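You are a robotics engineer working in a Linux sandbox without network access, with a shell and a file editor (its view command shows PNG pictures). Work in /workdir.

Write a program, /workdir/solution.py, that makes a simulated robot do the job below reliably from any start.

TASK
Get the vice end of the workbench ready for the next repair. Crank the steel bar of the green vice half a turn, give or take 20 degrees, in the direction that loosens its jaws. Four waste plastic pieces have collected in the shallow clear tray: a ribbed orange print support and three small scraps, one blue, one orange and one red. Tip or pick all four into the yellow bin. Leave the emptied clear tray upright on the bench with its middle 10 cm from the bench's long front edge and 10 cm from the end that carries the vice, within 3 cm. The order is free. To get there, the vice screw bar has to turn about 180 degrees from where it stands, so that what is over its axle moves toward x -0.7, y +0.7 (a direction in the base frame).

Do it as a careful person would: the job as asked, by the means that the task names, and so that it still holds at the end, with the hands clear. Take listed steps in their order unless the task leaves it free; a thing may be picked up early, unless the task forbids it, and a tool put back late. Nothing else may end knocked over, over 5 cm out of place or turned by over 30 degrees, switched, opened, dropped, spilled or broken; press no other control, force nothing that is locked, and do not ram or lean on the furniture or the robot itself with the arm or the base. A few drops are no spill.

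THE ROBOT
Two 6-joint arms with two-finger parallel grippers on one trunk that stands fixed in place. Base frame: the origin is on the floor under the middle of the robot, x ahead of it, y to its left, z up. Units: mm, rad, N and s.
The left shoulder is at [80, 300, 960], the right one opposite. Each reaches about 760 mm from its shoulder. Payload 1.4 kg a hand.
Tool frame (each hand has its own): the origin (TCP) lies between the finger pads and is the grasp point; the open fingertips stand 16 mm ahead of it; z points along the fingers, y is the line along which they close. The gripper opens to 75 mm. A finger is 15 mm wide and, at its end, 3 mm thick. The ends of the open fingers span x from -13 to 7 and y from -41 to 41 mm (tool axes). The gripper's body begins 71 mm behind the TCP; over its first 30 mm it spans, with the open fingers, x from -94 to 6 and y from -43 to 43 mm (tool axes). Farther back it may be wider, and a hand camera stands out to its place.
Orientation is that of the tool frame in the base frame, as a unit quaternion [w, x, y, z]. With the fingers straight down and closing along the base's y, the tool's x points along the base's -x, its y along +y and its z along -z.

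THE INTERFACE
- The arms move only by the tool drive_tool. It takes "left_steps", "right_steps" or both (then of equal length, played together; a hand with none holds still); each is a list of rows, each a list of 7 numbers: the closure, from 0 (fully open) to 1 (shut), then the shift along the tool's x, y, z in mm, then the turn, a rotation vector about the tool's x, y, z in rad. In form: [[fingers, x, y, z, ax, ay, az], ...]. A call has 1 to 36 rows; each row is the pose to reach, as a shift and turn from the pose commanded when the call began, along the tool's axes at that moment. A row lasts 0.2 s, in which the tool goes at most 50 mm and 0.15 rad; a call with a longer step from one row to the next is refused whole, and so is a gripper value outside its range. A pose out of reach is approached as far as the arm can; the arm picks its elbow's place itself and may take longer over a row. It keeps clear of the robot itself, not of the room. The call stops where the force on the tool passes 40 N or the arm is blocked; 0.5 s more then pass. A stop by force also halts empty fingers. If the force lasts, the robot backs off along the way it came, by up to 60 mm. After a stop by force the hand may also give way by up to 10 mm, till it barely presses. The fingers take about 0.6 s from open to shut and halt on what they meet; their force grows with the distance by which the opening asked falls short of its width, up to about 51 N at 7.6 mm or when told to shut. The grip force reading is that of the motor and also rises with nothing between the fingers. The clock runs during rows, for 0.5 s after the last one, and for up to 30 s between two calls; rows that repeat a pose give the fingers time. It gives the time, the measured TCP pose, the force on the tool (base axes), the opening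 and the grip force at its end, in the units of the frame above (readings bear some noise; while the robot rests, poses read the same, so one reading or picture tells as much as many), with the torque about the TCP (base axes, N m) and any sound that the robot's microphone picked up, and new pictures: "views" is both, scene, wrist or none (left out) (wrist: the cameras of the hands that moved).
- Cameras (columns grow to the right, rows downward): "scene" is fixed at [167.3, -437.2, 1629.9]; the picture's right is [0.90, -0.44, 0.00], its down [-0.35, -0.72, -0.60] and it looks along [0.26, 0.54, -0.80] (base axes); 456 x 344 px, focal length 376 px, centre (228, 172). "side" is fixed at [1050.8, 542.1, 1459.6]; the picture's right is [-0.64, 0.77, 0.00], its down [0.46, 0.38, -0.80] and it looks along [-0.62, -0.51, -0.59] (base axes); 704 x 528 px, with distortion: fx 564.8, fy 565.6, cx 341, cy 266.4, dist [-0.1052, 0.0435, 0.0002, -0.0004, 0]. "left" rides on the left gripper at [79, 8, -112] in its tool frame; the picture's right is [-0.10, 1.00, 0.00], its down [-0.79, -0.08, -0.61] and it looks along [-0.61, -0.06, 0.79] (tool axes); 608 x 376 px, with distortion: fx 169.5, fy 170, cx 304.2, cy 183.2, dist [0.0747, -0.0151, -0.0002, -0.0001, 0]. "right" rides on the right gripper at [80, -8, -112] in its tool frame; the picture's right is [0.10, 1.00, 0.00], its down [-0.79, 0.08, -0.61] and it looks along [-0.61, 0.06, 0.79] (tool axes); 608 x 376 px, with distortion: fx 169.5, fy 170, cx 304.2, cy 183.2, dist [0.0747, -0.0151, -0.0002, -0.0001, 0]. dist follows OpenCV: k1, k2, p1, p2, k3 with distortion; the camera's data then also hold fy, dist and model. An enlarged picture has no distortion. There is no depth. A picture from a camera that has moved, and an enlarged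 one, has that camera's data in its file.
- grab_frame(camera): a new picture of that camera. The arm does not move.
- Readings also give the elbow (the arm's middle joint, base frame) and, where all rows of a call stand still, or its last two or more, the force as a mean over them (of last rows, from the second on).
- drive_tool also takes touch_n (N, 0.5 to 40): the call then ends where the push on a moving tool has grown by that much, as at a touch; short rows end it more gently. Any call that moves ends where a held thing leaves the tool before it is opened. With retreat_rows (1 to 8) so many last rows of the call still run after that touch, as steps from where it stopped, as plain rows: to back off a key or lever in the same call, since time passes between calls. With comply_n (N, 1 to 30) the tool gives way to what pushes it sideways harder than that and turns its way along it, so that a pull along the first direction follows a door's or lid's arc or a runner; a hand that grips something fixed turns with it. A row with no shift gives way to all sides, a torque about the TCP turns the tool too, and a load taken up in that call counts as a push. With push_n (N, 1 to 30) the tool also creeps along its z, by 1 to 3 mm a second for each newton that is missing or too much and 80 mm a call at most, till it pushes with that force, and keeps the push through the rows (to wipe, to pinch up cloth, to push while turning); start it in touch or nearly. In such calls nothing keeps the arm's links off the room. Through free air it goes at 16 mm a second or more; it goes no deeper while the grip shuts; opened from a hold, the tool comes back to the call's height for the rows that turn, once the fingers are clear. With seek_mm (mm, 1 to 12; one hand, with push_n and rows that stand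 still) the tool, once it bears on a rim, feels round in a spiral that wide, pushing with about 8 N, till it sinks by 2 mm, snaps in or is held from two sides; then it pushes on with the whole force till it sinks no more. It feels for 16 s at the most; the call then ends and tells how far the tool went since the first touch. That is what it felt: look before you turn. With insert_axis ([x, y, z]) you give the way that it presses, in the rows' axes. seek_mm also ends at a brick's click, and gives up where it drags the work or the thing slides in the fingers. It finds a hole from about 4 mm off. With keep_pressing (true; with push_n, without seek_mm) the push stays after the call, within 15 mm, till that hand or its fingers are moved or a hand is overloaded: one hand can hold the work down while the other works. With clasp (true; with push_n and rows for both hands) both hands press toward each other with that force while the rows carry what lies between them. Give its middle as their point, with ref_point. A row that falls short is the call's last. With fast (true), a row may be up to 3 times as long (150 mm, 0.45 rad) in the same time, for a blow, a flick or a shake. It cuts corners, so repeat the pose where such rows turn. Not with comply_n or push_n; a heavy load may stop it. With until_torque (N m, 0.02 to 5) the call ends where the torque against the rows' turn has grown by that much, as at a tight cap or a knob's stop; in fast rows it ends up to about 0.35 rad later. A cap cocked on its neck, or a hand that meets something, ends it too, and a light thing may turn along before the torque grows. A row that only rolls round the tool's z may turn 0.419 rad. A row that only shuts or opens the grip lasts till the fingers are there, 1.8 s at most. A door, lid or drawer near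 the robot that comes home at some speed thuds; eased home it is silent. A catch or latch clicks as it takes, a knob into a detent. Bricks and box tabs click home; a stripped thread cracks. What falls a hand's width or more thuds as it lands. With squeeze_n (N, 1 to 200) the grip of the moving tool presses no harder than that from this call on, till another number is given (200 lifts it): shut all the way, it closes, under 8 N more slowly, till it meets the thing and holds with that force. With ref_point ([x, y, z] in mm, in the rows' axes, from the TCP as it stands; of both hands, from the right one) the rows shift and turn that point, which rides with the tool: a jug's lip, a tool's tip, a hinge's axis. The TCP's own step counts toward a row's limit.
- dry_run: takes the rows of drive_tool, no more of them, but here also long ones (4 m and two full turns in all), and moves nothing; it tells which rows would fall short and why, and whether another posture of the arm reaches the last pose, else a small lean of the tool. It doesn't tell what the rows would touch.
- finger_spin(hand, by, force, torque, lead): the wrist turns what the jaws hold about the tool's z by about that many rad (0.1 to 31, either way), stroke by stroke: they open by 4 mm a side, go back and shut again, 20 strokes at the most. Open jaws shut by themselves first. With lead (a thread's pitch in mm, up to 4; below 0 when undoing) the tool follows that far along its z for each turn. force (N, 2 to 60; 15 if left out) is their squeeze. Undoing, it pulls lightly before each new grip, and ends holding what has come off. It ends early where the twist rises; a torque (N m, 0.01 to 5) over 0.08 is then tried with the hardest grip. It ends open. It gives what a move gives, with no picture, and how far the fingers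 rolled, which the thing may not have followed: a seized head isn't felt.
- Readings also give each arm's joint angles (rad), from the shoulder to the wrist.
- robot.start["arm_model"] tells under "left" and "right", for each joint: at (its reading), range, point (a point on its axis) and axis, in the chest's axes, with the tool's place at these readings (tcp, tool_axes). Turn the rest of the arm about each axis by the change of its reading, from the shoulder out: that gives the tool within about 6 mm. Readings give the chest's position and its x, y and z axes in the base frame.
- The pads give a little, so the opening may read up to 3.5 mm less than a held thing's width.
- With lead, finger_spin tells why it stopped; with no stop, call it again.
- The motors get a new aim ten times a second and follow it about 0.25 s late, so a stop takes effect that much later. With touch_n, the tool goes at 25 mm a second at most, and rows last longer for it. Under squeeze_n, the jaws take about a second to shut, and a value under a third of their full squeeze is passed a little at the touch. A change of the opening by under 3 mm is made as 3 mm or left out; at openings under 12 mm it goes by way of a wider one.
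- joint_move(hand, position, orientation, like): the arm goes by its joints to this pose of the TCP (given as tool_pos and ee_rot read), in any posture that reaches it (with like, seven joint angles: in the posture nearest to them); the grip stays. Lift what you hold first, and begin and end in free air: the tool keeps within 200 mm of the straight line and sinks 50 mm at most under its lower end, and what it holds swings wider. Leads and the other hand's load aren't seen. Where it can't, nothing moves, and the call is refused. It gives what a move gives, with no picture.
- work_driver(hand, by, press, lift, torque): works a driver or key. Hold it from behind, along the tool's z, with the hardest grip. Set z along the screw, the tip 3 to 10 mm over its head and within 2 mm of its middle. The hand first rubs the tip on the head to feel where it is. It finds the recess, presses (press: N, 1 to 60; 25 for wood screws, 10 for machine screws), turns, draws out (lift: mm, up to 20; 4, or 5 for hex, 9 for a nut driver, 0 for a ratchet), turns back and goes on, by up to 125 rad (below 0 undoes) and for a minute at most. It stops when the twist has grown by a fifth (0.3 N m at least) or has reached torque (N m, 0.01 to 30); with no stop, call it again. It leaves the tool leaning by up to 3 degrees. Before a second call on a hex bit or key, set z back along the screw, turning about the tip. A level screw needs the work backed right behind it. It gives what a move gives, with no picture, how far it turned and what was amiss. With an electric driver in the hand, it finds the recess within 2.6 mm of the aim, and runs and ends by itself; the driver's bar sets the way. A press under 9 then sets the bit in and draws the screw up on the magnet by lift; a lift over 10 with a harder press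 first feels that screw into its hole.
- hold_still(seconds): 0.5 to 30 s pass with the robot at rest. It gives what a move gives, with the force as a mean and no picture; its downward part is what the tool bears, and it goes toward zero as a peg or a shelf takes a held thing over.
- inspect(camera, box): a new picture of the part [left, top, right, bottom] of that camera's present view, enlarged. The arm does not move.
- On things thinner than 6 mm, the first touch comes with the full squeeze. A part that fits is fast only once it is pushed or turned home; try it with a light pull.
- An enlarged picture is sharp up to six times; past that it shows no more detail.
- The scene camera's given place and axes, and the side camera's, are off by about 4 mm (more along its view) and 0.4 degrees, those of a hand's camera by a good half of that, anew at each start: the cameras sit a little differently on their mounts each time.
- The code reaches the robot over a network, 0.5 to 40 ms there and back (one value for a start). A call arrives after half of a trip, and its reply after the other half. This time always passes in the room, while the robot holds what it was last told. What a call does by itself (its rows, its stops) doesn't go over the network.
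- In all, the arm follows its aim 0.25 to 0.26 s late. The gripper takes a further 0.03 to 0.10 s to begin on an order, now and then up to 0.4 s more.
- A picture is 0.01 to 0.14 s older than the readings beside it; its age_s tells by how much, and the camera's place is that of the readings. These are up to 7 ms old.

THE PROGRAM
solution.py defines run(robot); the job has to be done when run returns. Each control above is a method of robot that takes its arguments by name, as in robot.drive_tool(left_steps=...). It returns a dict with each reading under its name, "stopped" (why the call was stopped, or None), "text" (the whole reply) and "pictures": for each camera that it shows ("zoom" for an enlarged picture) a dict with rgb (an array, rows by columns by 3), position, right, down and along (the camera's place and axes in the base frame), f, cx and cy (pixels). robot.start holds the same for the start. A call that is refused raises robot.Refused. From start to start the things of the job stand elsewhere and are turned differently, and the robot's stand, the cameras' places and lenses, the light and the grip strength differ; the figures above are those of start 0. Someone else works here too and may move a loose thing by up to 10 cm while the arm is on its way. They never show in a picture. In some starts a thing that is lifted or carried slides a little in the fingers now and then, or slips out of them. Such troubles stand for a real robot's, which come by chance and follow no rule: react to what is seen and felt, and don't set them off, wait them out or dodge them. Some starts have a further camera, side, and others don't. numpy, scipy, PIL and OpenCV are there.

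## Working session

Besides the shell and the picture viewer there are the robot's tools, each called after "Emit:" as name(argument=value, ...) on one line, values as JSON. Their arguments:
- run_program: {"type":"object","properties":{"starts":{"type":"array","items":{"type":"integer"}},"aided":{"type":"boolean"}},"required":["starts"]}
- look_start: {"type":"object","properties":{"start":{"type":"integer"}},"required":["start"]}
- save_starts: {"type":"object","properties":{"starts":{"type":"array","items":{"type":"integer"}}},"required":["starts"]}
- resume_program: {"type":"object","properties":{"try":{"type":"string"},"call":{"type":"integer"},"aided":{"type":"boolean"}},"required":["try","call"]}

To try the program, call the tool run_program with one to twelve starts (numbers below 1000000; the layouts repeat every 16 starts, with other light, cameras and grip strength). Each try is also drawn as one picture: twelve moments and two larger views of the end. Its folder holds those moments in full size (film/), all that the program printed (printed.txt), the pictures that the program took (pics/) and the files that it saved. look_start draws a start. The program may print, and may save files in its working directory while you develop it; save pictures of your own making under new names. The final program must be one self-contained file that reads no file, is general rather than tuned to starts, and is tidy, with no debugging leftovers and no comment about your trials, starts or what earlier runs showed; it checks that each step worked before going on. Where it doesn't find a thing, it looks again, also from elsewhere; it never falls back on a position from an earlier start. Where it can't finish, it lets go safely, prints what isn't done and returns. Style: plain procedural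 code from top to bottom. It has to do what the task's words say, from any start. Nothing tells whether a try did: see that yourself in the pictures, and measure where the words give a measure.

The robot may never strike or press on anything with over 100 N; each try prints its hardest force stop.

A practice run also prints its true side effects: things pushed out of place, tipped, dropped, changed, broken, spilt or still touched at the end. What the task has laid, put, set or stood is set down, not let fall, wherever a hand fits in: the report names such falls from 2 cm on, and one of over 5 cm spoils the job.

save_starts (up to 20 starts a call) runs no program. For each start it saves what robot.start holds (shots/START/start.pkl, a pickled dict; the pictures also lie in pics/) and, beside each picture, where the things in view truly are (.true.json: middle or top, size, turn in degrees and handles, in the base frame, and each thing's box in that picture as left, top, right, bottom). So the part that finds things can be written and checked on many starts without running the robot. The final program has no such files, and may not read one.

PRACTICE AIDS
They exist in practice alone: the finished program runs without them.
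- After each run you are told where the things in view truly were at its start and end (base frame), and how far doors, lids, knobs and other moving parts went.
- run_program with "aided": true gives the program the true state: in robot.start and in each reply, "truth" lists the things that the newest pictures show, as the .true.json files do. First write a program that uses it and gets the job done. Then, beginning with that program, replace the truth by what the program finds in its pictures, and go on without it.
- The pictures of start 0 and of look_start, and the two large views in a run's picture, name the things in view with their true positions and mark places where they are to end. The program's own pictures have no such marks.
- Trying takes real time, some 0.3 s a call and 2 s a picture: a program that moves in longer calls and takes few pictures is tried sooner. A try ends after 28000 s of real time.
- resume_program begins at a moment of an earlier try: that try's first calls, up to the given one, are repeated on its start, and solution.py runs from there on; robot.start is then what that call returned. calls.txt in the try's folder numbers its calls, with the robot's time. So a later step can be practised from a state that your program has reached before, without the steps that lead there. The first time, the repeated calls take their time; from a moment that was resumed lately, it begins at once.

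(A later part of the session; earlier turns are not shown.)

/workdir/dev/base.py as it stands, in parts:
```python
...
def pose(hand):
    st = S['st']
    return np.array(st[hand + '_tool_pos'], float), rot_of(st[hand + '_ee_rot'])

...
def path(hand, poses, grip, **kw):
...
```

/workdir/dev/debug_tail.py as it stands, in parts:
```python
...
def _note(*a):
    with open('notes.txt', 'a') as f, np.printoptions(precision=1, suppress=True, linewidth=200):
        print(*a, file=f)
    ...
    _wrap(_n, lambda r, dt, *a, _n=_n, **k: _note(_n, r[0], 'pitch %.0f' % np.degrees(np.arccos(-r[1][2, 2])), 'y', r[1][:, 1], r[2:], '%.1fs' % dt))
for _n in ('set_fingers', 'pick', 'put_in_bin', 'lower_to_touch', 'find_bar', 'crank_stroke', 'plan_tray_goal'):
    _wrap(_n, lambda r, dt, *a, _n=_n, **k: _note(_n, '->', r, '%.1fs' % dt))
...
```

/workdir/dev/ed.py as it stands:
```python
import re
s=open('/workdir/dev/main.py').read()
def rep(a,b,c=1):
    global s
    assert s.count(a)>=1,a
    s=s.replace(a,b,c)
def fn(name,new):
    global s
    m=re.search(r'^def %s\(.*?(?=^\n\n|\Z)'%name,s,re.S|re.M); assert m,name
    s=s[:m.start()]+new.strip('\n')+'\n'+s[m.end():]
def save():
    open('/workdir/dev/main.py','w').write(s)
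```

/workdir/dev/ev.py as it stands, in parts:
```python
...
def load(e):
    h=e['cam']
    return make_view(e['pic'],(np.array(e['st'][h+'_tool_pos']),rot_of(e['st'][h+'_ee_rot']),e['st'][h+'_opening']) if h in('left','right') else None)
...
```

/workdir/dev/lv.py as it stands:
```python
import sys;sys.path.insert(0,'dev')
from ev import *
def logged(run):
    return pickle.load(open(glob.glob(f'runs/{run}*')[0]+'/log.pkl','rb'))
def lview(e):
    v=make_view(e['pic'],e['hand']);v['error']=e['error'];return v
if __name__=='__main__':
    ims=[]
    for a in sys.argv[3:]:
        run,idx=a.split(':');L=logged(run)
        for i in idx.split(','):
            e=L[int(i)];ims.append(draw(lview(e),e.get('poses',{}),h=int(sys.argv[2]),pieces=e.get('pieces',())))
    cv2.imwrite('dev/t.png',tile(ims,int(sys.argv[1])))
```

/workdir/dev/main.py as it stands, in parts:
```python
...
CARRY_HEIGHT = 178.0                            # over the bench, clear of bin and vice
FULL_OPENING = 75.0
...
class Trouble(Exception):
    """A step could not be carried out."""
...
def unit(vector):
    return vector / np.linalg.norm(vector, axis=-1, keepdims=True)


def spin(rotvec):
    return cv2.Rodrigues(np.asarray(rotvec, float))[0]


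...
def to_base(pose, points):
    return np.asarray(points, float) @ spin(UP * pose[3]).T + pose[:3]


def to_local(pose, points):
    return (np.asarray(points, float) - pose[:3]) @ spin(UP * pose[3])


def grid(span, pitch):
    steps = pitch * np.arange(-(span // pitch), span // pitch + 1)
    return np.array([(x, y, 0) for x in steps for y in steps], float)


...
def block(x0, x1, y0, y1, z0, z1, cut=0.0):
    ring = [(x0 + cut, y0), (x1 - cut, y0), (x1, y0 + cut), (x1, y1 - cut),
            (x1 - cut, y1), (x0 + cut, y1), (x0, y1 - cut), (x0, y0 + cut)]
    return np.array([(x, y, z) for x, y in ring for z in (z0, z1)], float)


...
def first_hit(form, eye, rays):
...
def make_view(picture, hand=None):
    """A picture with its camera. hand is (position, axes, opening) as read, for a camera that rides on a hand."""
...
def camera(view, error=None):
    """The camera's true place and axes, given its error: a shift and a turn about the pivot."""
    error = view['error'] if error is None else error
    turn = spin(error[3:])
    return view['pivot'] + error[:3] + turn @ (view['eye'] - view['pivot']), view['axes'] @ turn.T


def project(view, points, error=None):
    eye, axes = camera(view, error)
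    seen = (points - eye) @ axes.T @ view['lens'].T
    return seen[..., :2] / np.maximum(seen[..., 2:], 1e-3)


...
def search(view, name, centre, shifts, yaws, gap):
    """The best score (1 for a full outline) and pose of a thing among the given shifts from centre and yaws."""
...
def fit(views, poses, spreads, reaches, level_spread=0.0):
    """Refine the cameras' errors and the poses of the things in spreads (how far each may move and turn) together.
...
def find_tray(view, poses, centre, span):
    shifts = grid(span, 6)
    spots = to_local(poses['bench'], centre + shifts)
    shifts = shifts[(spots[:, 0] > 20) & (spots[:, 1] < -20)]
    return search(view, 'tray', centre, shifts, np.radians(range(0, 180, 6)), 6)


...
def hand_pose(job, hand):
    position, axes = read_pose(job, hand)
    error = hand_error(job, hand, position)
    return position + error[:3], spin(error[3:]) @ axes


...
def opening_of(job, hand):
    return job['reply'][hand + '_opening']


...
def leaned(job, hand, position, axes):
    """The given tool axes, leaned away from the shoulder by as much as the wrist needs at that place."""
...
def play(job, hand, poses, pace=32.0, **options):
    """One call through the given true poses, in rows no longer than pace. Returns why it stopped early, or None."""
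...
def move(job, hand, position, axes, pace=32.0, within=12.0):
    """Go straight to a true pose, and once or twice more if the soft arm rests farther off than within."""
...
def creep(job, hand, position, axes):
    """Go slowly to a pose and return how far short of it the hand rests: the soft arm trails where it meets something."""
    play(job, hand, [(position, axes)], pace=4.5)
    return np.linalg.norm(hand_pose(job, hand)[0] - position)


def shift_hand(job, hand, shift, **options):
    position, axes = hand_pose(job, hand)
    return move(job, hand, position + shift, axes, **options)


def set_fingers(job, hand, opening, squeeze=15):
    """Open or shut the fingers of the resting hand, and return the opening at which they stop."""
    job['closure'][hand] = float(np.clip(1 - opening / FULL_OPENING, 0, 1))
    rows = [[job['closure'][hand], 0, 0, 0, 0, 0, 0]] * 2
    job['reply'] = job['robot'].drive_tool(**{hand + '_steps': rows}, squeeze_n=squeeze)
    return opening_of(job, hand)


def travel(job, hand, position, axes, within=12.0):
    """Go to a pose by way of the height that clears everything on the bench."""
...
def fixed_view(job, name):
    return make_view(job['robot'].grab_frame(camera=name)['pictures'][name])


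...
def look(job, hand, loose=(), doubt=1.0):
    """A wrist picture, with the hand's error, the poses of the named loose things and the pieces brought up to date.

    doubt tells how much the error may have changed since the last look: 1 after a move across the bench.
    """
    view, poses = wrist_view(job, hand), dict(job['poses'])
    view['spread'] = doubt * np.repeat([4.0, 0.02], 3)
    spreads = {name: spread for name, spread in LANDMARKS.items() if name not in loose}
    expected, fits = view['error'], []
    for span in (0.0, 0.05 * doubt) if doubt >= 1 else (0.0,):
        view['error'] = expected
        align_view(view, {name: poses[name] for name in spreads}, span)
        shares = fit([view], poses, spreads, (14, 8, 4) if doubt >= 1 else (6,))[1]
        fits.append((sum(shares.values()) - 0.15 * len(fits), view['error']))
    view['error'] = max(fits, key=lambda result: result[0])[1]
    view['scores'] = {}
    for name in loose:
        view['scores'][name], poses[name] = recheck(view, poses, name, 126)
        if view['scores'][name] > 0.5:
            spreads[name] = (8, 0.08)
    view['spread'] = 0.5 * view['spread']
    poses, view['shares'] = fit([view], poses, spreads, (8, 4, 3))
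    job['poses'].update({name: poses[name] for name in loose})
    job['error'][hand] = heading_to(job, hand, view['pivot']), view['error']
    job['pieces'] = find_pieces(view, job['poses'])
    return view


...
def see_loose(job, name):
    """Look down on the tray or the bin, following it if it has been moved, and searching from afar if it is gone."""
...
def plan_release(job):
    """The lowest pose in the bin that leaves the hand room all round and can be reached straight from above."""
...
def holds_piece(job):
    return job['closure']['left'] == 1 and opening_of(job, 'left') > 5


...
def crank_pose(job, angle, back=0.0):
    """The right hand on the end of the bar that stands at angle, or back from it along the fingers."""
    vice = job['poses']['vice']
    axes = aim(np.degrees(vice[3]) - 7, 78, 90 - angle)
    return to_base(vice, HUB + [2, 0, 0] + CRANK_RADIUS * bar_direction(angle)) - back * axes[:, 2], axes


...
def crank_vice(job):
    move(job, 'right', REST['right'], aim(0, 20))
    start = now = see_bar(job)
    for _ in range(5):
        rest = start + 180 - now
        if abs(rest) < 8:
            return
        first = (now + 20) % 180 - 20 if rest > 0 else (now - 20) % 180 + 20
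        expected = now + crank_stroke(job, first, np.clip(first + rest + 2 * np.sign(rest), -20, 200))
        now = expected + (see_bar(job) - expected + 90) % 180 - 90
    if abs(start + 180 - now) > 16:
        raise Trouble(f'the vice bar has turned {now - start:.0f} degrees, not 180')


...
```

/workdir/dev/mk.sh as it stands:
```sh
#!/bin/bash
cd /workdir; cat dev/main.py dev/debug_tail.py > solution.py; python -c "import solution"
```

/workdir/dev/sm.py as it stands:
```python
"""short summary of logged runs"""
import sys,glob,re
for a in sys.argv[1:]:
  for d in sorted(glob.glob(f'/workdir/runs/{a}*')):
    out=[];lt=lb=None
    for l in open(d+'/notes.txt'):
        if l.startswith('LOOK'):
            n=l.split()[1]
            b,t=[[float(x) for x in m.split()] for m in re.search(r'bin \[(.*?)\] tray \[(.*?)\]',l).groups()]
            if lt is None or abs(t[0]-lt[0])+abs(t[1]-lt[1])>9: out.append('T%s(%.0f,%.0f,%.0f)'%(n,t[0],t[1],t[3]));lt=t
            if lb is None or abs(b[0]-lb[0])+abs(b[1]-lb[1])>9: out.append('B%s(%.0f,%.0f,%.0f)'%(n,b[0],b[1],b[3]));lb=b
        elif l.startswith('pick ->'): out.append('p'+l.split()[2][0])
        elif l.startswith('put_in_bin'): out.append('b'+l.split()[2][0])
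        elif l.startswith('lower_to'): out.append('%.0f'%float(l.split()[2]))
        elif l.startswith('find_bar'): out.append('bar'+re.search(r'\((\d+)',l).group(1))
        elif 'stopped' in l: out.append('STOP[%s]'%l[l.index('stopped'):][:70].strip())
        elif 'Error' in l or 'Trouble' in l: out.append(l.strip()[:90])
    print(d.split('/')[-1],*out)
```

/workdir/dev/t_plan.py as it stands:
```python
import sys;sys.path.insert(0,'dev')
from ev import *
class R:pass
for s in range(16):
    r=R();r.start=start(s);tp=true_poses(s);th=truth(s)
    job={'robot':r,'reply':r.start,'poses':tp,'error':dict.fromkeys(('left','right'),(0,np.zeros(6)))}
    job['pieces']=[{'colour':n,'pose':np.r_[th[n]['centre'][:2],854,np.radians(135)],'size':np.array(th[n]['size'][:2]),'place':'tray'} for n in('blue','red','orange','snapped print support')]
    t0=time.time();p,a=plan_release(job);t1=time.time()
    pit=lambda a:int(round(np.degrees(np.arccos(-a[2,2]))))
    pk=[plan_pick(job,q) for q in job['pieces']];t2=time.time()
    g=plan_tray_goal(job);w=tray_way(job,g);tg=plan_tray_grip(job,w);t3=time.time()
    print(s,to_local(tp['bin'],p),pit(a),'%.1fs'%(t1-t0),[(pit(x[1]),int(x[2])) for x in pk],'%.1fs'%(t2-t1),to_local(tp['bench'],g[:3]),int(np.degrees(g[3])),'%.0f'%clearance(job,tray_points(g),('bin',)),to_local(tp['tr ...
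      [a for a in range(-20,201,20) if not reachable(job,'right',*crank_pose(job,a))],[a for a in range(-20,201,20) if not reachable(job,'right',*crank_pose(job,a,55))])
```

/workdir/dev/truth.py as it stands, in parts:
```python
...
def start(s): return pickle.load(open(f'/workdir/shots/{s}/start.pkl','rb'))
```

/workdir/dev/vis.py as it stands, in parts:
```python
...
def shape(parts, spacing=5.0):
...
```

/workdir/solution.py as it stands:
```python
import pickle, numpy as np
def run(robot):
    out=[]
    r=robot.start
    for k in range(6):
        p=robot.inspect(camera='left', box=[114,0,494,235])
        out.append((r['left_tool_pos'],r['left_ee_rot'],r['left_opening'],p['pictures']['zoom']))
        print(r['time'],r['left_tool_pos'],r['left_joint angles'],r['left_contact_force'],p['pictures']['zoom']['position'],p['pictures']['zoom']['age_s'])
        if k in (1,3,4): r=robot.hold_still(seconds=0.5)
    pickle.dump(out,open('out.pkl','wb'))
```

View /workdir/dev/t.png

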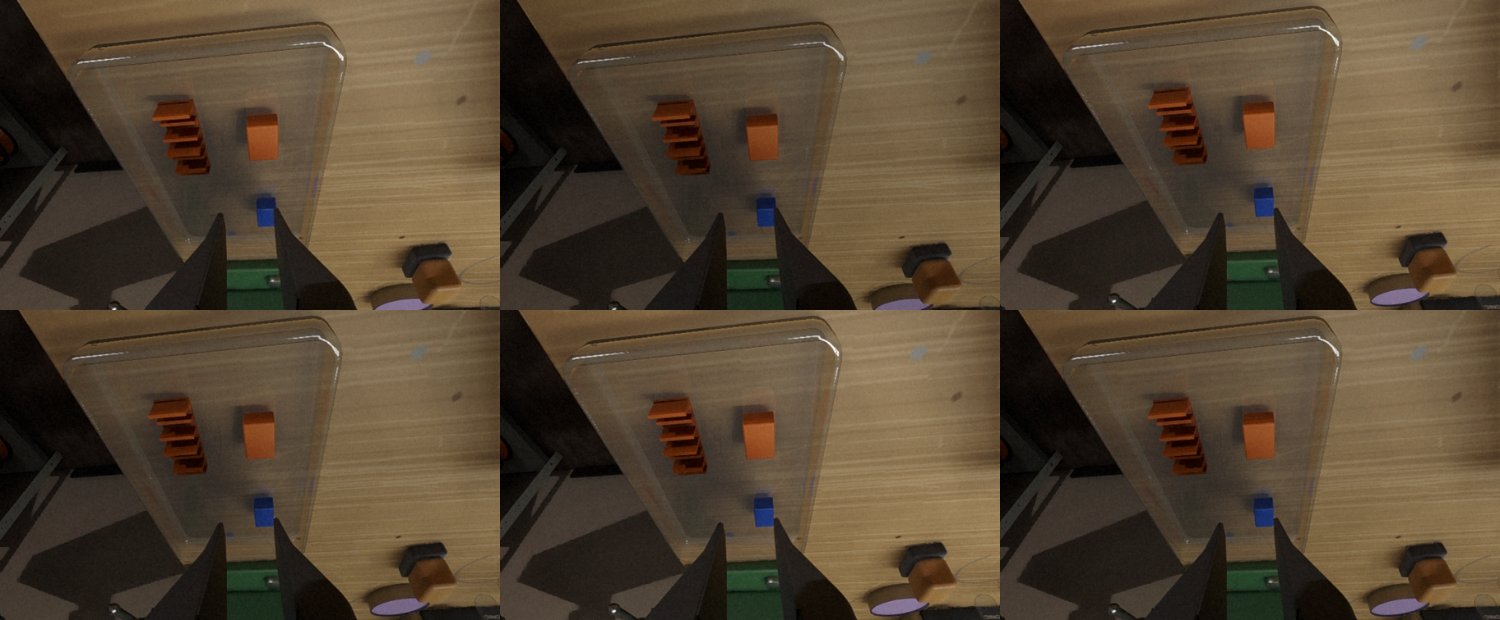

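```bash
cd /workdir && cat > dev/t_bad3.py <<'E'
import pickle, numpy as np, sys
sys.path.insert(0,'dev')
import main as M
from scipy.spatial.transform import Rotation
np.set_printoptions(precision=1,suppress=True,linewidth=200)
L=pickle.load(open('runs/013_start69/log.pkl','rb'))
poses=L[13]['poses']
for pos,q,op,pic in pickle.load(open('runs/014_start69/out.pkl','rb'))[::2][:2]:
    v=M.make_view(pic,(np.array(pos),Rotation.from_quat([*q[1:],q[0]]).as_matrix(),op))
    e0=L[13]['error']
    res=[]
    for dz in (-45,-30,-15,0,15):
     for dr in (-30,-15,0,15):
      for rot in (-0.24,-0.16,-0.08,0,0.08,0.16,0.24):
        v['error']=e0+np.r_[dr*.8,-dr*.6,dz,v['axes'][0]*rot]
        v['spread']=np.repeat([30,0.15],3)
        _,sh=M.fit([v],poses,{'bench':(0,0),'vice':(0,0),'tray':(1,0.01)},(14,8,4))
        res.append((sum(sh.values()),(v['error']-e0)*[1,1,1,57.3,57.3,57.3],sh))
    res.sort(key=lambda r:-r[0])
    for r in res[:3]: print('  %.2f'%r[0],r[1],{k:round(float(x),2) for k,x in r[2].items()})
    print()
E
python dev/t_bad3.py; cat runs/013_start69/pics/$(ls runs/013_start69/pics | grep zoom.json | sed -n 13p); python - <<'E'
import pickle,numpy as np
s=pickle.load(open('/workdir/shots/5/start.pkl','rb'))
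print(s['arm_model']['left'].keys(), [k for k in s.keys()])
E
```

```text
  2.06 [-20.    9.5 -16.7   3.8   4.6  -1.3] {'bench': 0.85, 'vice': 0.23, 'tray': 0.99}
  2.05 [-19.9   9.8 -17.1   3.4   4.7  -1.2] {'bench': 0.85, 'vice': 0.23, 'tray': 0.97}
  2.05 [-20.1   9.6 -16.9   3.6   4.6  -1.3] {'bench': 0.85, 'vice': 0.23, 'tray': 0.97}

  2.13 [-9.1  5.7  1.3  1.   1.7 -1.3] {'bench': 0.95, 'vice': 0.23, 'tray': 0.96}
  2.12 [-9.   5.8  1.2  0.9  1.8 -1.3] {'bench': 0.95, 'vice': 0.23, 'tray': 0.95}
  2.12 [-9.1  5.4  1.4  1.2  1.7 -1.4] {'bench': 0.95, 'vice': 0.23, 'tray': 0.95}

{"position": [479.0, 160.7, 995.3], "right": [0.7866, 0.6147, 0.0568], "down": [0.2512, -0.4028, 0.8802], "along": [0.5639, -0.6781, -0.4713], "f": 286.6, "cx": 304.1, "cy": 290.8, "age_s": 0.047}dict_keys(['at', 'range', 'point', 'axis', 'slides', 'tcp', 'tool_axes']) ['stopped', 'text', 'time', 'left_tool_pos', 'left_ee_rot', 'left_contact_force', 'left_torque', 'left_opening', 'left_gripper_force', 'left_joint angles', 'left_elbow', 'right_tool_pos', 'right_ee_rot', 'right_contact_force', 'right_torque', 'right_opening', 'right_gripper_force', 'right_joint angles', 'right_elbow', 'chest position', 'chest axes', 'pictures', 'arm_model']
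```

```bash
cd /workdir/dev && python - <<'E'
import ed
ed.rep('''"""Whether the arm has a posture for this true pose with every joint a little inside its range."""''',
'''"""Whether the arm has a posture for this true pose with its elbow bent and every joint a little inside its range."""''')
ed.rep('''        if np.linalg.norm(miss) < 0.002:
            return (angles > limits[:, 0] + 0.05).all() and (angles < limits[:, 1] - 0.05).all()
        directions, origins = np.transpose(lines, (1, 0, 2))
''','''        directions, origins = np.transpose(lines, (1, 0, 2))
        if np.linalg.norm(miss) < 0.002:
            bend = np.cross(unit(origins[2] - origins[1]), unit(origins[3] - origins[2])) @ directions[2]
            return bend > np.sin(ELBOW_BEND) and (angles > limits[:, 0] + 0.05).all() and (angles < limits[:, 1] - 0.05).all()
''')
ed.rep('''FULL_OPENING = 75.0
''','''FULL_OPENING = 75.0
ELBOW_BEND = 0.45                               # at the least, in rad: a straight arm does not come to rest
''')
ed.save()
E
cd .. && python dev/t_plan.py | cut -c1-220
```

```text
0 [ -0.  20. 120.] 48 0.6s [(28, 34), (20, 38), (20, 36), (20, 38)] 1.2s [ 100. -100.    0.] 135 94 [ 6.2 53.  20.7] 20 0.4s [200] [200]
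1 [-24.  -0.  90.] 24 0.4s [(20, 34), (20, 38), (20, 36), (20, 38)] 1.1s [ 100. -100.    0.] 135 36 [ 6.2 53.  20.7] 20 0.4s [200] [200]
2 [  0. -40. 105.] 48 0.5s [(36, 34), (28, 38), (20, 36), (20, 38)] 1.1s [ 100. -100.    0.] 135 144 [ 6.2 53.  20.7] 20 0.4s [200] [200]
3 [ -0. -20. 105.] 48 0.5s [(28, 34), (20, 38), (20, 36), (20, 38)] 1.1s [ 100. -100.    0.] 135 60 [ 6.2 53.  20.7] 20 0.4s [200] [200]
4 [ -0. -20.  90.] 36 0.5s [(20, 34), (20, 38), (20, 36), (20, 38)] 1.1s [ 100. -100.    0.] 135 72 [ 6.2 53.  20.7] 20 0.4s [200] [200]
5 [  0.  40. 120.] 48 0.5s [(28, 34), (28, 38), (20, 36), (20, 38)] 1.1s [ 100. -100.    0.] 135 25 [ 6.2 53.  20.7] 20 0.4s [200] [200]
6 [  0.  20. 105.] 36 0.5s [(36, 34), (28, 38), (20, 36), (20, 38)] 1.1s [ 100. -100.    0.] 135 25 [ 6.2 53.  20.7] 20 0.4s [200] [200]
7 [  0. -40.  90.] 24 0.4s [(28, 34), (28, 38), (20, 36), (20, 38)] 1.2s [  91.5 -102.8    0. ] 165 11 [ 6.2 53.  20.7] 20 0.4s [200] [200]
8 [ -0.  20. 105.] 36 0.5s [(20, 34), (20, 38), (20, 36), (20, 38)] 1.0s [ 100. -100.    0.] 135 36 [ 6.2 53.  20.7] 20 0.3s [200] [200]
9 [  0. -20. 105.] 36 0.4s [(20, 34), (20, 38), (20, 36), (20, 38)] 1.1s [ 100. -100.    0.] 135 18 [ 6.2 53.  20.7] 20 0.4s [200] [200]
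10 [24. 40. 90.] 36 0.4s [(28, 34), (20, 38), (20, 36), (20, 38)] 1.1s [ 100. -100.    0.] 135 127 [ 6.2 53.  20.7] 20 0.4s [200] [200]
11 [  0.  40. 120.] 48 0.5s [(28, 34), (20, 38), (20, 36), (20, 38)] 1.1s [ 100. -100.    0.] 135 37 [ 6.2 53.  20.7] 20 0.4s [200] [200]
12 [24.  0. 90.] 24 0.5s [(20, 34), (20, 38), (20, 36), (20, 38)] 1.1s [ 100. -100.    0.] 135 16 [ 6.2 53.  20.7] 20 0.4s [200] [200]
13 [  0. -40.  90.] 36 0.5s [(20, 34), (20, 38), (20, 36), (20, 38)] 1.1s [ 100. -100.    0.] 135 110 [ 6.2 53.  20.7] 20 0.4s [200] [200]
14 [-24. -40.  90.] 36 0.4s [(28, 34), (28, 38), (20, 36), (20, 38)] 1.1s [ 100. -100.    0.] 135 25 [ 6.2 53.  20.7] 20 0.4s [200] [200]
15 [ -0.  40. 120.] 36 0.5s [(28, 34), (20, 38), (20, 36), (20, 38)] 1.1s [ 100. -100.    0.] 135 41 [ 6.2 53.  20.7] 20 0.4s [200] [200]
```

```bash
cd /workdir && cat > dev/t_sil.py <<'E'
import sys;sys.path.insert(0,'dev')
from lv import *
def agreement(view, pose):
    rows, columns = np.mgrid[0:view['bin'].shape[0]:6, 0:view['bin'].shape[1]:6]
    seen = view['bin'][rows, columns].ravel()
    eye, axes = camera(view)
    rays = np.c_[columns.ravel(), rows.ravel(), np.ones(rows.size)] @ np.linalg.inv(view['lens']).T @ axes
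    expected = np.isfinite(first_hit(SOLIDS['bin'], to_local(pose, eye), rays @ spin(UP * pose[3])))
    return np.mean((expected == (seen > 0.5))[np.isfinite(seen)]), np.nanmean(seen>0.5)
rng=np.random.default_rng(0)
for d in sorted(glob.glob('runs/01[03]_start*')):
    L=pickle.load(open(d+'/log.pkl','rb'))
    lines=open(d+'/notes.txt').read().split('\n')
    idx=[int(l.split()[1]) for k,l in enumerate(lines) if l.startswith('LOOK') and "{'bin'" in l.split(']')[1][:10] and "4.5" in lines[k-2][-20:]]
    out=[]
    for i in idx:
        e=L[i];v=lview(e);v['error']=L[i-1]['error'];p=L[i-1]['poses']['bin']
        a,y=agreement(v,p)
        far=[agreement(v,p+[80*np.cos(t),80*np.sin(t),0,0])[0] for t in np.arange(8)*np.pi/4]
        out.append('%.2f(%.2f)'%(a,y))
    print(d[5:],*out, np.round(np.array(far)*100).astype(int))
E
python dev/t_sil.py
```

```text
010_start56 0.97(0.74) 0.93(0.74) 0.92(0.74) 0.94(0.67) [66 87 83 83 85 86 65 64]
010_start57 0.96(0.83) 0.96(0.82) 0.95(0.83) 0.95(0.82) [43 42 61 88 86 77 62 51]
010_start58 0.97(0.57) 0.97(0.56) 0.97(0.54) 0.97(0.55) [55 53 41 67 68 65 63 56]
010_start59 0.97(0.84) 0.98(0.82) 0.98(0.83) 0.96(0.82) [46 56 58 78 92 93 64 45]
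010_start60 0.90(0.30) 0.91(0.30) 0.92(0.30) 0.92(0.31) [79 77 80 72 70 39 57 51]
010_start61 0.94(0.79) 0.96(0.85) 0.98(0.83) 0.97(0.86) 0.94(0.24) [80 84 77 81 77 71 71 80]
010_start62 0.88(0.38) 0.89(0.37) 0.90(0.36) 0.89(0.38) [74 76 58 53 43 67 63 77]
010_start63 0.96(0.59) 0.96(0.49) 0.95(0.56) 0.95(0.56) [58 67 80 82 76 75 62 58]
013_start64 0.93(0.54) 0.90(0.58) 0.82(0.65) 0.91(0.54) 0.89(0.55) [58 62 48 67 61 77 59 65]
013_start65 0.98(0.52) 0.99(0.51) 0.98(0.51) 0.98(0.51) [65 50 56 60 84 71 62 60]
013_start66 0.98(0.75) 0.99(0.76) 0.98(0.79) 0.97(0.74) [71 61 67 81 79 88 88 90]
013_start67 0.99(0.78) 0.97(0.77) 0.95(0.72) 0.97(0.80) 0.96(0.77) [54 82 84 82 73 69 48 45]
013_start68 0.96(0.60) 0.94(0.63) 0.97(0.60) 0.95(0.63) [47 51 34 57 70 87 76 64]
013_start69 0.96(0.81) 0.97(0.82) 0.98(0.86) 0.98(0.84) 0.98(0.80) 0.97(0.83) 0.98(0.78) [63 79 89 89 96 93 66 63]
013_start70 0.98(0.81) 0.99(0.84) 0.99(0.86) 0.99(0.84) 0.97(0.27) [81 79 76 71 77 71 79 78]
013_start71 0.85(0.75) 0.87(0.76) 0.87(0.76) 0.89(0.70) [41 51 54 69 80 48 50 41]
```

```bash
cd /workdir && cat > dev/t_sil.py <<'E'
import sys;sys.path.insert(0,'dev')
from lv import *
def share(view, pose):
    counts = []
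    for margin in (14, 130):
        corners = project(view, to_base(pose, block(-72 - margin, 72 + margin, -115 - margin, 115 + margin, 0, 125)))
        area = cv2.fillConvexPoly(np.zeros(view['bin'].shape, np.uint8), cv2.convexHull(corners.astype(np.int32)), 1)
        counts.append((view['bin'][area > 0] > 0.5).sum())
    return counts[0]/counts[1],counts[1]
for d in sorted(glob.glob('runs/01[03]_start*')):
    L=pickle.load(open(d+'/log.pkl','rb'))
    v=make_view(L[2]['pic']);p=L[5]['poses']['bin'] if 0 else L[2]['poses']['bin']
    print(d[5:],'%.3f %d'%share(v,p),*[np.round([100*share(v,p+[r*np.cos(t),r*np.sin(t),0,0])[0] for t in np.arange(8)*np.pi/4]).astype(int) for r in (40,70)])
E
python dev/t_sil.py
```

```text
010_start56 0.962 5292 [83 88 89 81 81 90 95 87] [68 73 76 64 66 82 93 73]
010_start57 0.997 12450 [85 86 90 93 90 92 91 88] [69 72 77 79 73 75 77 73]
010_start58 1.000 6773 [86 77 80 98 92 80 82 94] [62 61 64 80 73 60 60 77]
010_start59 0.995 9553 [83 89 91 88 89 94 92 88] [67 77 79 73 72 83 80 73]
010_start60 0.997 12756 [96 93 90 90 91 89 84 89] [85 82 78 74 78 72 69 73]
010_start61 0.994 13242 [87 85 94 96 93 94 98 95] [68 65 80 84 84 86 91 87]
010_start62 0.993 10154 [89 81 85 91 87 83 87 95] [72 66 63 78 69 67 70 85]
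010_start63 0.996 9768 [89 90 88 91 98 96 85 86] [75 76 72 79 88 82 70 70]
013_start64 0.999 12045 [92 99 91 86 86 86 79 82] [81 97 77 70 69 72 59 63]
013_start65 1.000 7631 [93 85 80 82 90 92 86 89] [82 67 62 62 75 70 65 71]
013_start66 0.994 7803 [84 87 92 92 86 87 89 90] [68 74 84 81 70 73 78 80]
013_start67 0.995 9236 [88 89 88 83 85 92 92 90] [71 74 67 62 64 81 77 77]
013_start68 0.998 10855 [87 87 82 83 87 91 93 91] [70 75 65 66 68 77 72 75]
013_start69 1.000 10243 [89 92 94 94 90 88 86 86] [76 76 82 78 78 70 71 69]
013_start70 1.000 11152 [90 90 92 90 87 85 89 89] [76 74 81 75 72 68 75 74]
013_start71 0.999 10923 [98 91 85 88 92 82 79 87] [95 77 67 68 80 65 62 75]
```

```bash
cd /workdir/dev && python - <<'E'
import ed
ed.fn('recheck','''
def recheck(view, poses, name, far):
    """The score and pose of a loose thing. Somebody may have moved it: if far, a pose that fits clearly better wins."""
    pose = poses[name]
    old = search(view, name, pose[:3], grid(8, 4), pose[3] + np.radians([-4, 0, 4]), 6)
    if old[0] > 0.85:
        return old
    if not far:
        return old[0], pose
    if name == 'tray':
        new = find_tray(view, poses, pose[:3], 126)
        new[1][3] = pose[3] + (new[1][3] - pose[3] + np.pi / 2) % np.pi - np.pi / 2
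    else:
        new = search(view, name, pose[:3], grid(126, 8), pose[3] + np.radians(range(0, 360, 10)), 6)
    return new if new[0] > max(old[0] + 0.12, 0.6) else (old[0], pose)
''')
ed.rep("recheck(view, poses, name, 126)\n        if view","recheck(view, poses, name, doubt >= 1)\n        if view")
ed.fn('put_in_bin','''
def yellow_beside_bin(job):
    """How much yellow the scene camera sees next to the bin's known place: this grows if the bin is moved."""
    view, areas = fixed_view(job, 'scene'), []
    for margin in (14, 130):
        corners = project(view, to_base(job['poses']['bin'], block(-72 - margin, 72 + margin, -115 - margin, 115 + margin, 0, 125)))
        areas.append(cv2.fillConvexPoly(np.zeros(view['bin'].shape, np.uint8), cv2.convexHull(corners.astype(np.int32)), 1) > 0)
    return (view['bin'][areas[1] & ~areas[0]] > 0.5).sum() / areas[0].sum()


def put_in_bin(job):
    """Carry the held piece to the bin and let it go low inside. Returns whether it was still held there."""
    for _ in range(4):
        if holds_piece(job):
            see_loose(job, 'bin')
        if not holds_piece(job):
            return False
        yellow = yellow_beside_bin(job)
        position, axes = plan_release(job)
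        above = np.append(position[:2], job['poses']['bin'][2] + CARRY_HEIGHT)
        inside = (not move(job, 'left', above, axes, within=10) and creep(job, 'left', position, axes) < 25
                  and holds_piece(job) and yellow_beside_bin(job) < yellow + 0.05)
        if inside:
            set_fingers(job, 'left', opening_of(job, 'left') + 14)
        move(job, 'left', above, axes, pace=20, within=20)
        if inside:
            return True
    raise Trouble('the hand did not get into the bin')
''')
ed.fn('crank_stroke','''
def holds_bar(job):
    """Feel for the bar between the fingers, and leave it some play, so that the hand does not strain the screw."""
    width = set_fingers(job, 'right', 0, squeeze=12)
    set_fingers(job, 'right', width + 6, squeeze=30)
    return width > 5


def crank_stroke(job, first, last):
    """Take the bar's end at the angle first and swing it to last. Returns how far it was surely taken."""
    job['closure']['right'] = 1 - 36 / FULL_OPENING
    move(job, 'right', *crank_pose(job, first, 55))
    look(job, 'right', doubt=0.8)
    move(job, 'right', *crank_pose(job, first, 28), pace=12, within=3)
    reached = first
    if creep(job, 'right', *crank_pose(job, first)) < 14 and holds_bar(job):
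        for stop in np.linspace(first, last, 1 + int(np.ceil(abs(last - first) / 47)))[1:]:
            if play(job, 'right', [crank_pose(job, angle) for angle in np.linspace(reached, stop, 11)[1:]]) or not holds_bar(job):
                break
            reached = stop
    set_fingers(job, 'right', 36)
    shift_hand(job, 'right', -55 * hand_pose(job, 'right')[1][:, 2], pace=12)
    return reached - first
''')
ed.rep("first + rest + 2 * np.sign(rest)","first + rest + 3 * np.sign(rest)")
ed.save()
E
cd ..; sed -i "s/for _n in ('set_fingers',/for _n in ('yellow_beside_bin', 'set_fingers',/" dev/debug_tail.py; bash dev/mk.sh; grep -o "[a-z]\[[^]]*\]\[[^]]*\]bench" runs/01[03]_start*/notes.txt | cut -c6-
```

```text
010_start58/notes.txt:o[713.  74.][18. 11.]bench
013_start64/notes.txt:o[641. 290.][19. 22.]bench
```

```bash
cd /workdir && cat > dev/inject_drop.py <<'E'


_put = put_in_bin
_drops = [0.0, None, 0.3, None, 0.5, None]
def put_in_bin(job):
    f = _drops.pop(0) if _drops else None
    if f is not None and holds_piece(job):
        p, a = hand_pose(job, 'left')
        b = job['poses']['bin']
        t = np.append(p[:2] + f * (b[:2] - p[:2]), b[2] + CARRY_HEIGHT)
        travel(job, 'left', t, leaned(job, 'left', t, a))
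        set_fingers(job, 'left', 40); set_fingers(job, 'left', 0)
        _note('DROP', f, t)
    return _put(job)
E
cat dev/main.py dev/debug_tail.py dev/inject_drop.py > solution.py; sed -i "s/        elif l.startswith('pick ->')/        elif l.startswith('DROP'): out.append('DROP')\n        elif l.startswith('yellow_b'): out.append('y%.0f'%(100*float(l.split()[2])))\n        elif l.startswith('pick ->')/" dev/sm.py
```

```text
(no output)
```

Emit:
run_program(starts=[72,73,74,75])

```text
start 72: the program ran to its end; ended at 303 s after 202 calls; force stops 0; side effects: none; picture: runs/015_start72/film.png
truly, at the start (base frame, mm): vice screw bar middle [527.0, -124.0, 896.0], turned to -0.0 degrees (shut 0.0, open 200.0); failed print scrap middle [521.0, 111.0, 860.0], turned 135.0 degrees; parts bin middle [585.0, 388.0, 912.0], turned 171.0 degrees; failed print scrap middle [479.0, 153.0, 860.0], turned 135.0 degrees; snapped print support middle [449.0, 124.0, 862.0], turned 135.0 degrees; failed print scrap middle [490.0, 80.0, 860.0], turned 135.0 degrees; clear parts tray middle [484.0, 117.0, 862.0], turned 135.0 degrees; bench light switch middle [388.0, 305.0, 780.0], turned to 12.0 degrees (shut -12.0, open 12.0); vice jaw middle [580.0, -71.0, 920.0], slid to -0.0 (shut 0.0, open 80.0); printed gear middle [707.0, 247.0, 854.0], turned 135.0 degrees; scrap tray middle [806.0, -240.0, 870.0], turned 135.0 degrees; felt applicator middle [693.0, 156.0, 872.0], turned 145.0 degrees
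truly, at the end (base frame, mm): vice screw bar middle [525.0, -126.0, 896.0], turned to 181.4 degrees (shut 0.0, open 200.0); failed print scrap middle [627.0, 425.0, 860.0], turned 20.0 degrees; parts bin middle [585.0, 388.0, 912.0], turned 171.0 degrees; failed print scrap middle [543.0, 462.0, 864.0], turned -94.0 degrees; snapped print support middle [626.0, 451.0, 862.0], turned -157.0 degrees; failed print scrap middle [647.0, 170.0, 859.0], turned -144.0 degrees; clear parts tray middle [424.0, 220.0, 862.0], turned 134.0 degrees; bench light switch middle [388.0, 305.0, 780.0], turned to 12.0 degrees (shut -12.0, open 12.0); vice jaw middle [577.0, -73.0, 920.0], slid to 3.0 (shut 0.0, open 80.0)
truly, parts that move: vice screw bar turns from 0 (shut) to 200 (open) degrees: -0 at the start, -0 to 181.5 on the way, 181.4 at the end; bench light switch turns from -12 (shut) to 12 (open) degrees: 12 at the start, 12 to 12 on the way, 12 at the end; vice jaw slides from 0 (shut) to 80 (open) mm: -0 at the start, -0 to 3 on the way, 3 at the end; spray bottle trigger turns from 0 (shut) to 20 (open) degrees: -0 at the start, -0 to -0 on the way, -0 at the end; bath dial turns from 0 (shut) to 120 (open) degrees: 0 at the start, 0 to 0 on the way, 0 at the end
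Not done (clear_waste): no grip reaches the red piece

start 73: the program ran to its end; ended at 249 s after 166 calls; force stops 0; side effects: none; picture: runs/015_start73/film.png
truly, at the start (base frame, mm): vice screw bar middle [527.0, -124.0, 896.0], turned to -0.0 degrees (shut 0.0, open 200.0); failed print scrap middle [521.0, 111.0, 860.0], turned 135.0 degrees; parts bin middle [542.0, 346.0, 912.0], turned -155.0 degrees; failed print scrap middle [479.0, 153.0, 860.0], turned 135.0 degrees; snapped print support middle [449.0, 124.0, 862.0], turned 135.0 degrees; failed print scrap middle [490.0, 80.0, 860.0], turned 135.0 degrees; clear parts tray middle [484.0, 117.0, 862.0], turned 135.0 degrees; workbench top [983.0, 516.0, 850.0], turned 135.0 degrees; bench light switch middle [388.0, 305.0, 780.0], turned to 12.0 degrees (shut -12.0, open 12.0); vice jaw middle [580.0, -71.0, 920.0], slid to -0.0 (shut 0.0, open 80.0); failed print scrap middle [782.0, -240.0, 860.0], turned -150.0 degrees; printed gear middle [707.0, 247.0, 854.0], turned 135.0 degrees; felt applicator middle [693.0, 156.0, 872.0], turned 145.0 degrees; scrap tray middle [806.0, -240.0, 870.0], turned 135.0 degrees
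truly, at the end (base frame, mm): vice screw bar middle [525.0, -126.0, 896.0], turned to 181.7 degrees (shut 0.0, open 200.0); failed print scrap middle [532.0, 186.0, 856.0], turned 131.0 degrees; parts bin middle [542.0, 346.0, 912.0], turned -155.0 degrees; failed print scrap middle [585.0, 370.0, 862.0], turned 94.0 degrees; snapped print support middle [540.0, 364.0, 862.0], turned -176.0 degrees; failed print scrap middle [681.0, 92.0, 860.0], turned 101.0 degrees; clear parts tray middle [420.0, 218.0, 862.0], turned 133.0 degrees; workbench top [983.0, 516.0, 850.0], turned 135.0 degrees; bench light switch middle [388.0, 305.0, 780.0], turned to 12.0 degrees (shut -12.0, open 12.0); vice jaw middle [577.0, -73.0, 920.0], slid to 3.0 (shut 0.0, open 80.0)
truly, parts that move: vice screw bar turns from 0 (shut) to 200 (open) degrees: -0 at the start, -0 to 181.7 on the way, 181.7 at the end; bench light switch turns from -12 (shut) to 12 (open) degrees: 12 at the start, 12 to 12 on the way, 12 at the end; vice jaw slides from 0 (shut) to 80 (open) mm: -0 at the start, -0 to 3 on the way, 3 at the end; bath dial turns from 0 (shut) to 120 (open) degrees: 0 at the start, 0 to 0 on the way, 0 at the end; spray bottle trigger turns from 0 (shut) to 20 (open) degrees: -0 at the start, -0 to -0 on the way, -0 at the end
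Not done (clear_waste): no grip reaches the red piece

start 74: the program ran to its end; ended at 310 s after 203 calls; force stops 0; side effects: none; picture: runs/015_start74/film.png
truly, at the start (base frame, mm): vice screw bar middle [527.0, -195.0, 896.0], turned to -0.0 degrees (shut 0.0, open 200.0); failed print scrap middle [521.0, 40.0, 860.0], turned 135.0 degrees; parts bin middle [617.0, 346.0, 912.0], turned 60.0 degrees; failed print scrap middle [479.0, 83.0, 860.0], turned 135.0 degrees; snapped print support middle [449.0, 53.0, 862.0], turned 135.0 degrees; failed print scrap middle [490.0, 9.0, 860.0], turned 135.0 degrees; clear parts tray middle [484.0, 46.0, 862.0], turned 135.0 degrees; workbench top [983.0, 445.0, 850.0], turned 135.0 degrees; bench light switch middle [388.0, 235.0, 780.0], turned to 12.0 degrees (shut -12.0, open 12.0); vice jaw middle [580.0, -142.0, 920.0], slid to -0.0 (shut 0.0, open 80.0); failed print scrap middle [782.0, -311.0, 860.0], turned -150.0 degrees; scrap tray middle [806.0, -311.0, 870.0], turned 135.0 degrees; printed gear middle [707.0, 177.0, 854.0], turned 135.0 degrees; spray bottle middle [820.0, -184.0, 985.0], turned -135.0 degrees; felt applicator middle [693.0, 85.0, 872.0], turned 145.0 degrees
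truly, at the end (base frame, mm): vice screw bar middle [525.0, -197.0, 896.0], turned to 176.6 degrees (shut 0.0, open 200.0); failed print scrap middle [697.0, 300.0, 860.0], turned 141.0 degrees; parts bin middle [617.0, 346.0, 912.0], turned 60.0 degrees; failed print scrap middle [554.0, 348.0, 860.0], turned 19.0 degrees; snapped print support middle [632.0, 293.0, 863.0], turned 161.0 degrees; failed print scrap middle [690.0, 279.0, 863.0], turned 74.0 degrees; clear parts tray middle [421.0, 149.0, 862.0], turned 133.0 degrees; workbench top [983.0, 445.0, 850.0], turned 135.0 degrees; bench light switch middle [388.0, 235.0, 780.0], turned to 12.0 degrees (shut -12.0, open 12.0); vice jaw middle [577.0, -144.0, 920.0], slid to 2.9 (shut 0.0, open 80.0)
truly, parts that move: vice screw bar turns from 0 (shut) to 200 (open) degrees: -0 at the start, -0 to 176.6 on the way, 176.6 at the end; bench light switch turns from -12 (shut) to 12 (open) degrees: 12 at the start, 12 to 12 on the way, 12 at the end; vice jaw slides from 0 (shut) to 80 (open) mm: -0 at the start, -0 to 2.9 on the way, 2.9 at the end; bath dial turns from 0 (shut) to 120 (open) degrees: 0 at the start, 0 to 0 on the way, 0 at the end; spray bottle trigger turns from 0 (shut) to 20 (open) degrees: -0 at the start, -0 to -0 on the way, -0 at the end

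start 75: the program ran to its end; ended at 249 s after 164 calls; force stops 0; side effects: none; picture: runs/015_start75/film.png
truly, at the start (base frame, mm): vice screw bar middle [527.0, -195.0, 896.0], turned to -0.0 degrees (shut 0.0, open 200.0); failed print scrap middle [521.0, 40.0, 860.0], turned 135.0 degrees; parts bin middle [609.0, 275.0, 912.0], turned -32.0 degrees; failed print scrap middle [479.0, 83.0, 860.0], turned 135.0 degrees; snapped print support middle [449.0, 53.0, 862.0], turned 135.0 degrees; failed print scrap middle [490.0, 9.0, 860.0], turned 135.0 degrees; clear parts tray middle [484.0, 46.0, 862.0], turned 135.0 degrees; workbench top [983.0, 445.0, 850.0], turned 135.0 degrees; bench light switch middle [388.0, 235.0, 780.0], turned to 12.0 degrees (shut -12.0, open 12.0); vice jaw middle [580.0, -142.0, 920.0], slid to -0.0 (shut 0.0, open 80.0); printed gear middle [707.0, 177.0, 854.0], turned 135.0 degrees; felt applicator middle [693.0, 85.0, 872.0], turned 145.0 degrees; failed print scrap middle [782.0, -311.0, 860.0], turned -150.0 degrees; small bolt middle [788.0, 263.0, 854.0], turned -25.0 degrees; scrap tray middle [806.0, -311.0, 870.0], turned 135.0 degrees; spray bottle middle [820.0, -184.0, 985.0], turned -135.0 degrees
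truly, at the end (base frame, mm): vice screw bar middle [525.0, -197.0, 896.0], turned to 180.2 degrees (shut 0.0, open 200.0); failed print scrap middle [584.0, 73.0, 856.0], turned -45.0 degrees; parts bin middle [609.0, 275.0, 912.0], turned -32.0 degrees; failed print scrap middle [624.0, 277.0, 872.0], turned 147.0 degrees; snapped print support middle [534.0, 169.0, 870.0], turned -88.0 degrees; failed print scrap middle [615.0, 277.0, 860.0], turned 130.0 degrees; clear parts tray middle [420.0, 147.0, 862.0], turned 134.0 degrees; workbench top [983.0, 445.0, 850.0], turned 135.0 degrees; bench light switch middle [388.0, 235.0, 780.0], turned to 12.0 degrees (shut -12.0, open 12.0); vice jaw middle [577.0, -144.0, 920.0], slid to 3.0 (shut 0.0, open 80.0)
truly, parts that move: vice screw bar turns from 0 (shut) to 200 (open) degrees: -0 at the start, -0 to 180.2 on the way, 180.2 at the end; bench light switch turns from -12 (shut) to 12 (open) degrees: 12 at the start, 12 to 12 on the way, 12 at the end; vice jaw slides from 0 (shut) to 80 (open) mm: -0 at the start, -0 to 3 on the way, 3 at the end; bath dial turns from 0 (shut) to 120 (open) degrees: 0 at the start, 0 to 0 on the way, 0 at the end; spray bottle trigger turns from 0 (shut) to 20 (open) degrees: -0 at the start, -0 to -0 on the way, -0 at the end
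Not done (clear_waste): no grip reaches the blue piece
```

```bash
cd /workdir && python dev/sm.py 015
```

```text
015_start72 T3(486,123,136) B3(588,398,172) -1 pT DROP bF 4 pT B7(580,391,170) y0 y0 bT 2 pT DROP bF pF T14(492,127,136) T15(476,128,137) -4 pT y0 y1 bT T19(485,121,136) T20(490,114,137) -5 pT DROP bF T22(488,129,133) pF -2 pT y0 y0 bT -3 T34(426,228,134) bar0 bar1
015_start73 T3(481,112,135) B3(537,342,205) T4(471,113,135) 1 pT DROP bF T5(483,116,137) 0 pT y0 y1 bT T10(492,122,133) 1 pT DROP bF T13(482,114,135) T14(493,119,136) 1 pT y0 y0 bT 1 pT DROP bF -0 T24(417,214,133) bar0 bar1
015_start74 T3(486,47,135) B3(623,351,420) T4(478,43,135) -1 pT DROP bF T5(489,47,135) -1 pT B7(618,345,420) y0 y0 bT T11(497,39,134) 2 pT DROP bF T12(493,46,134) T13(484,45,134) -2 pT y0 y0 bT T17(502,48,135) -1 pT DROP bF T19(509,52,134) T20(503,55,134) -2 pT y0 y0 bT T24(509,52,134) -1 pT y0 y0 bT -1 T33(425,152,133) bar175 bar176
015_start75 T3(482,42,135) B3(608,273,328) T4(473,45,136) 3 pT DROP bF T5(489,47,136) 3 pT y2 y0 bT 4 pT DROP bF 2 pT y2 y0 bT T17(500,51,135) 3 pT DROP bF T19(508,55,135) 2 T24(419,145,132) bar179 bar0
```

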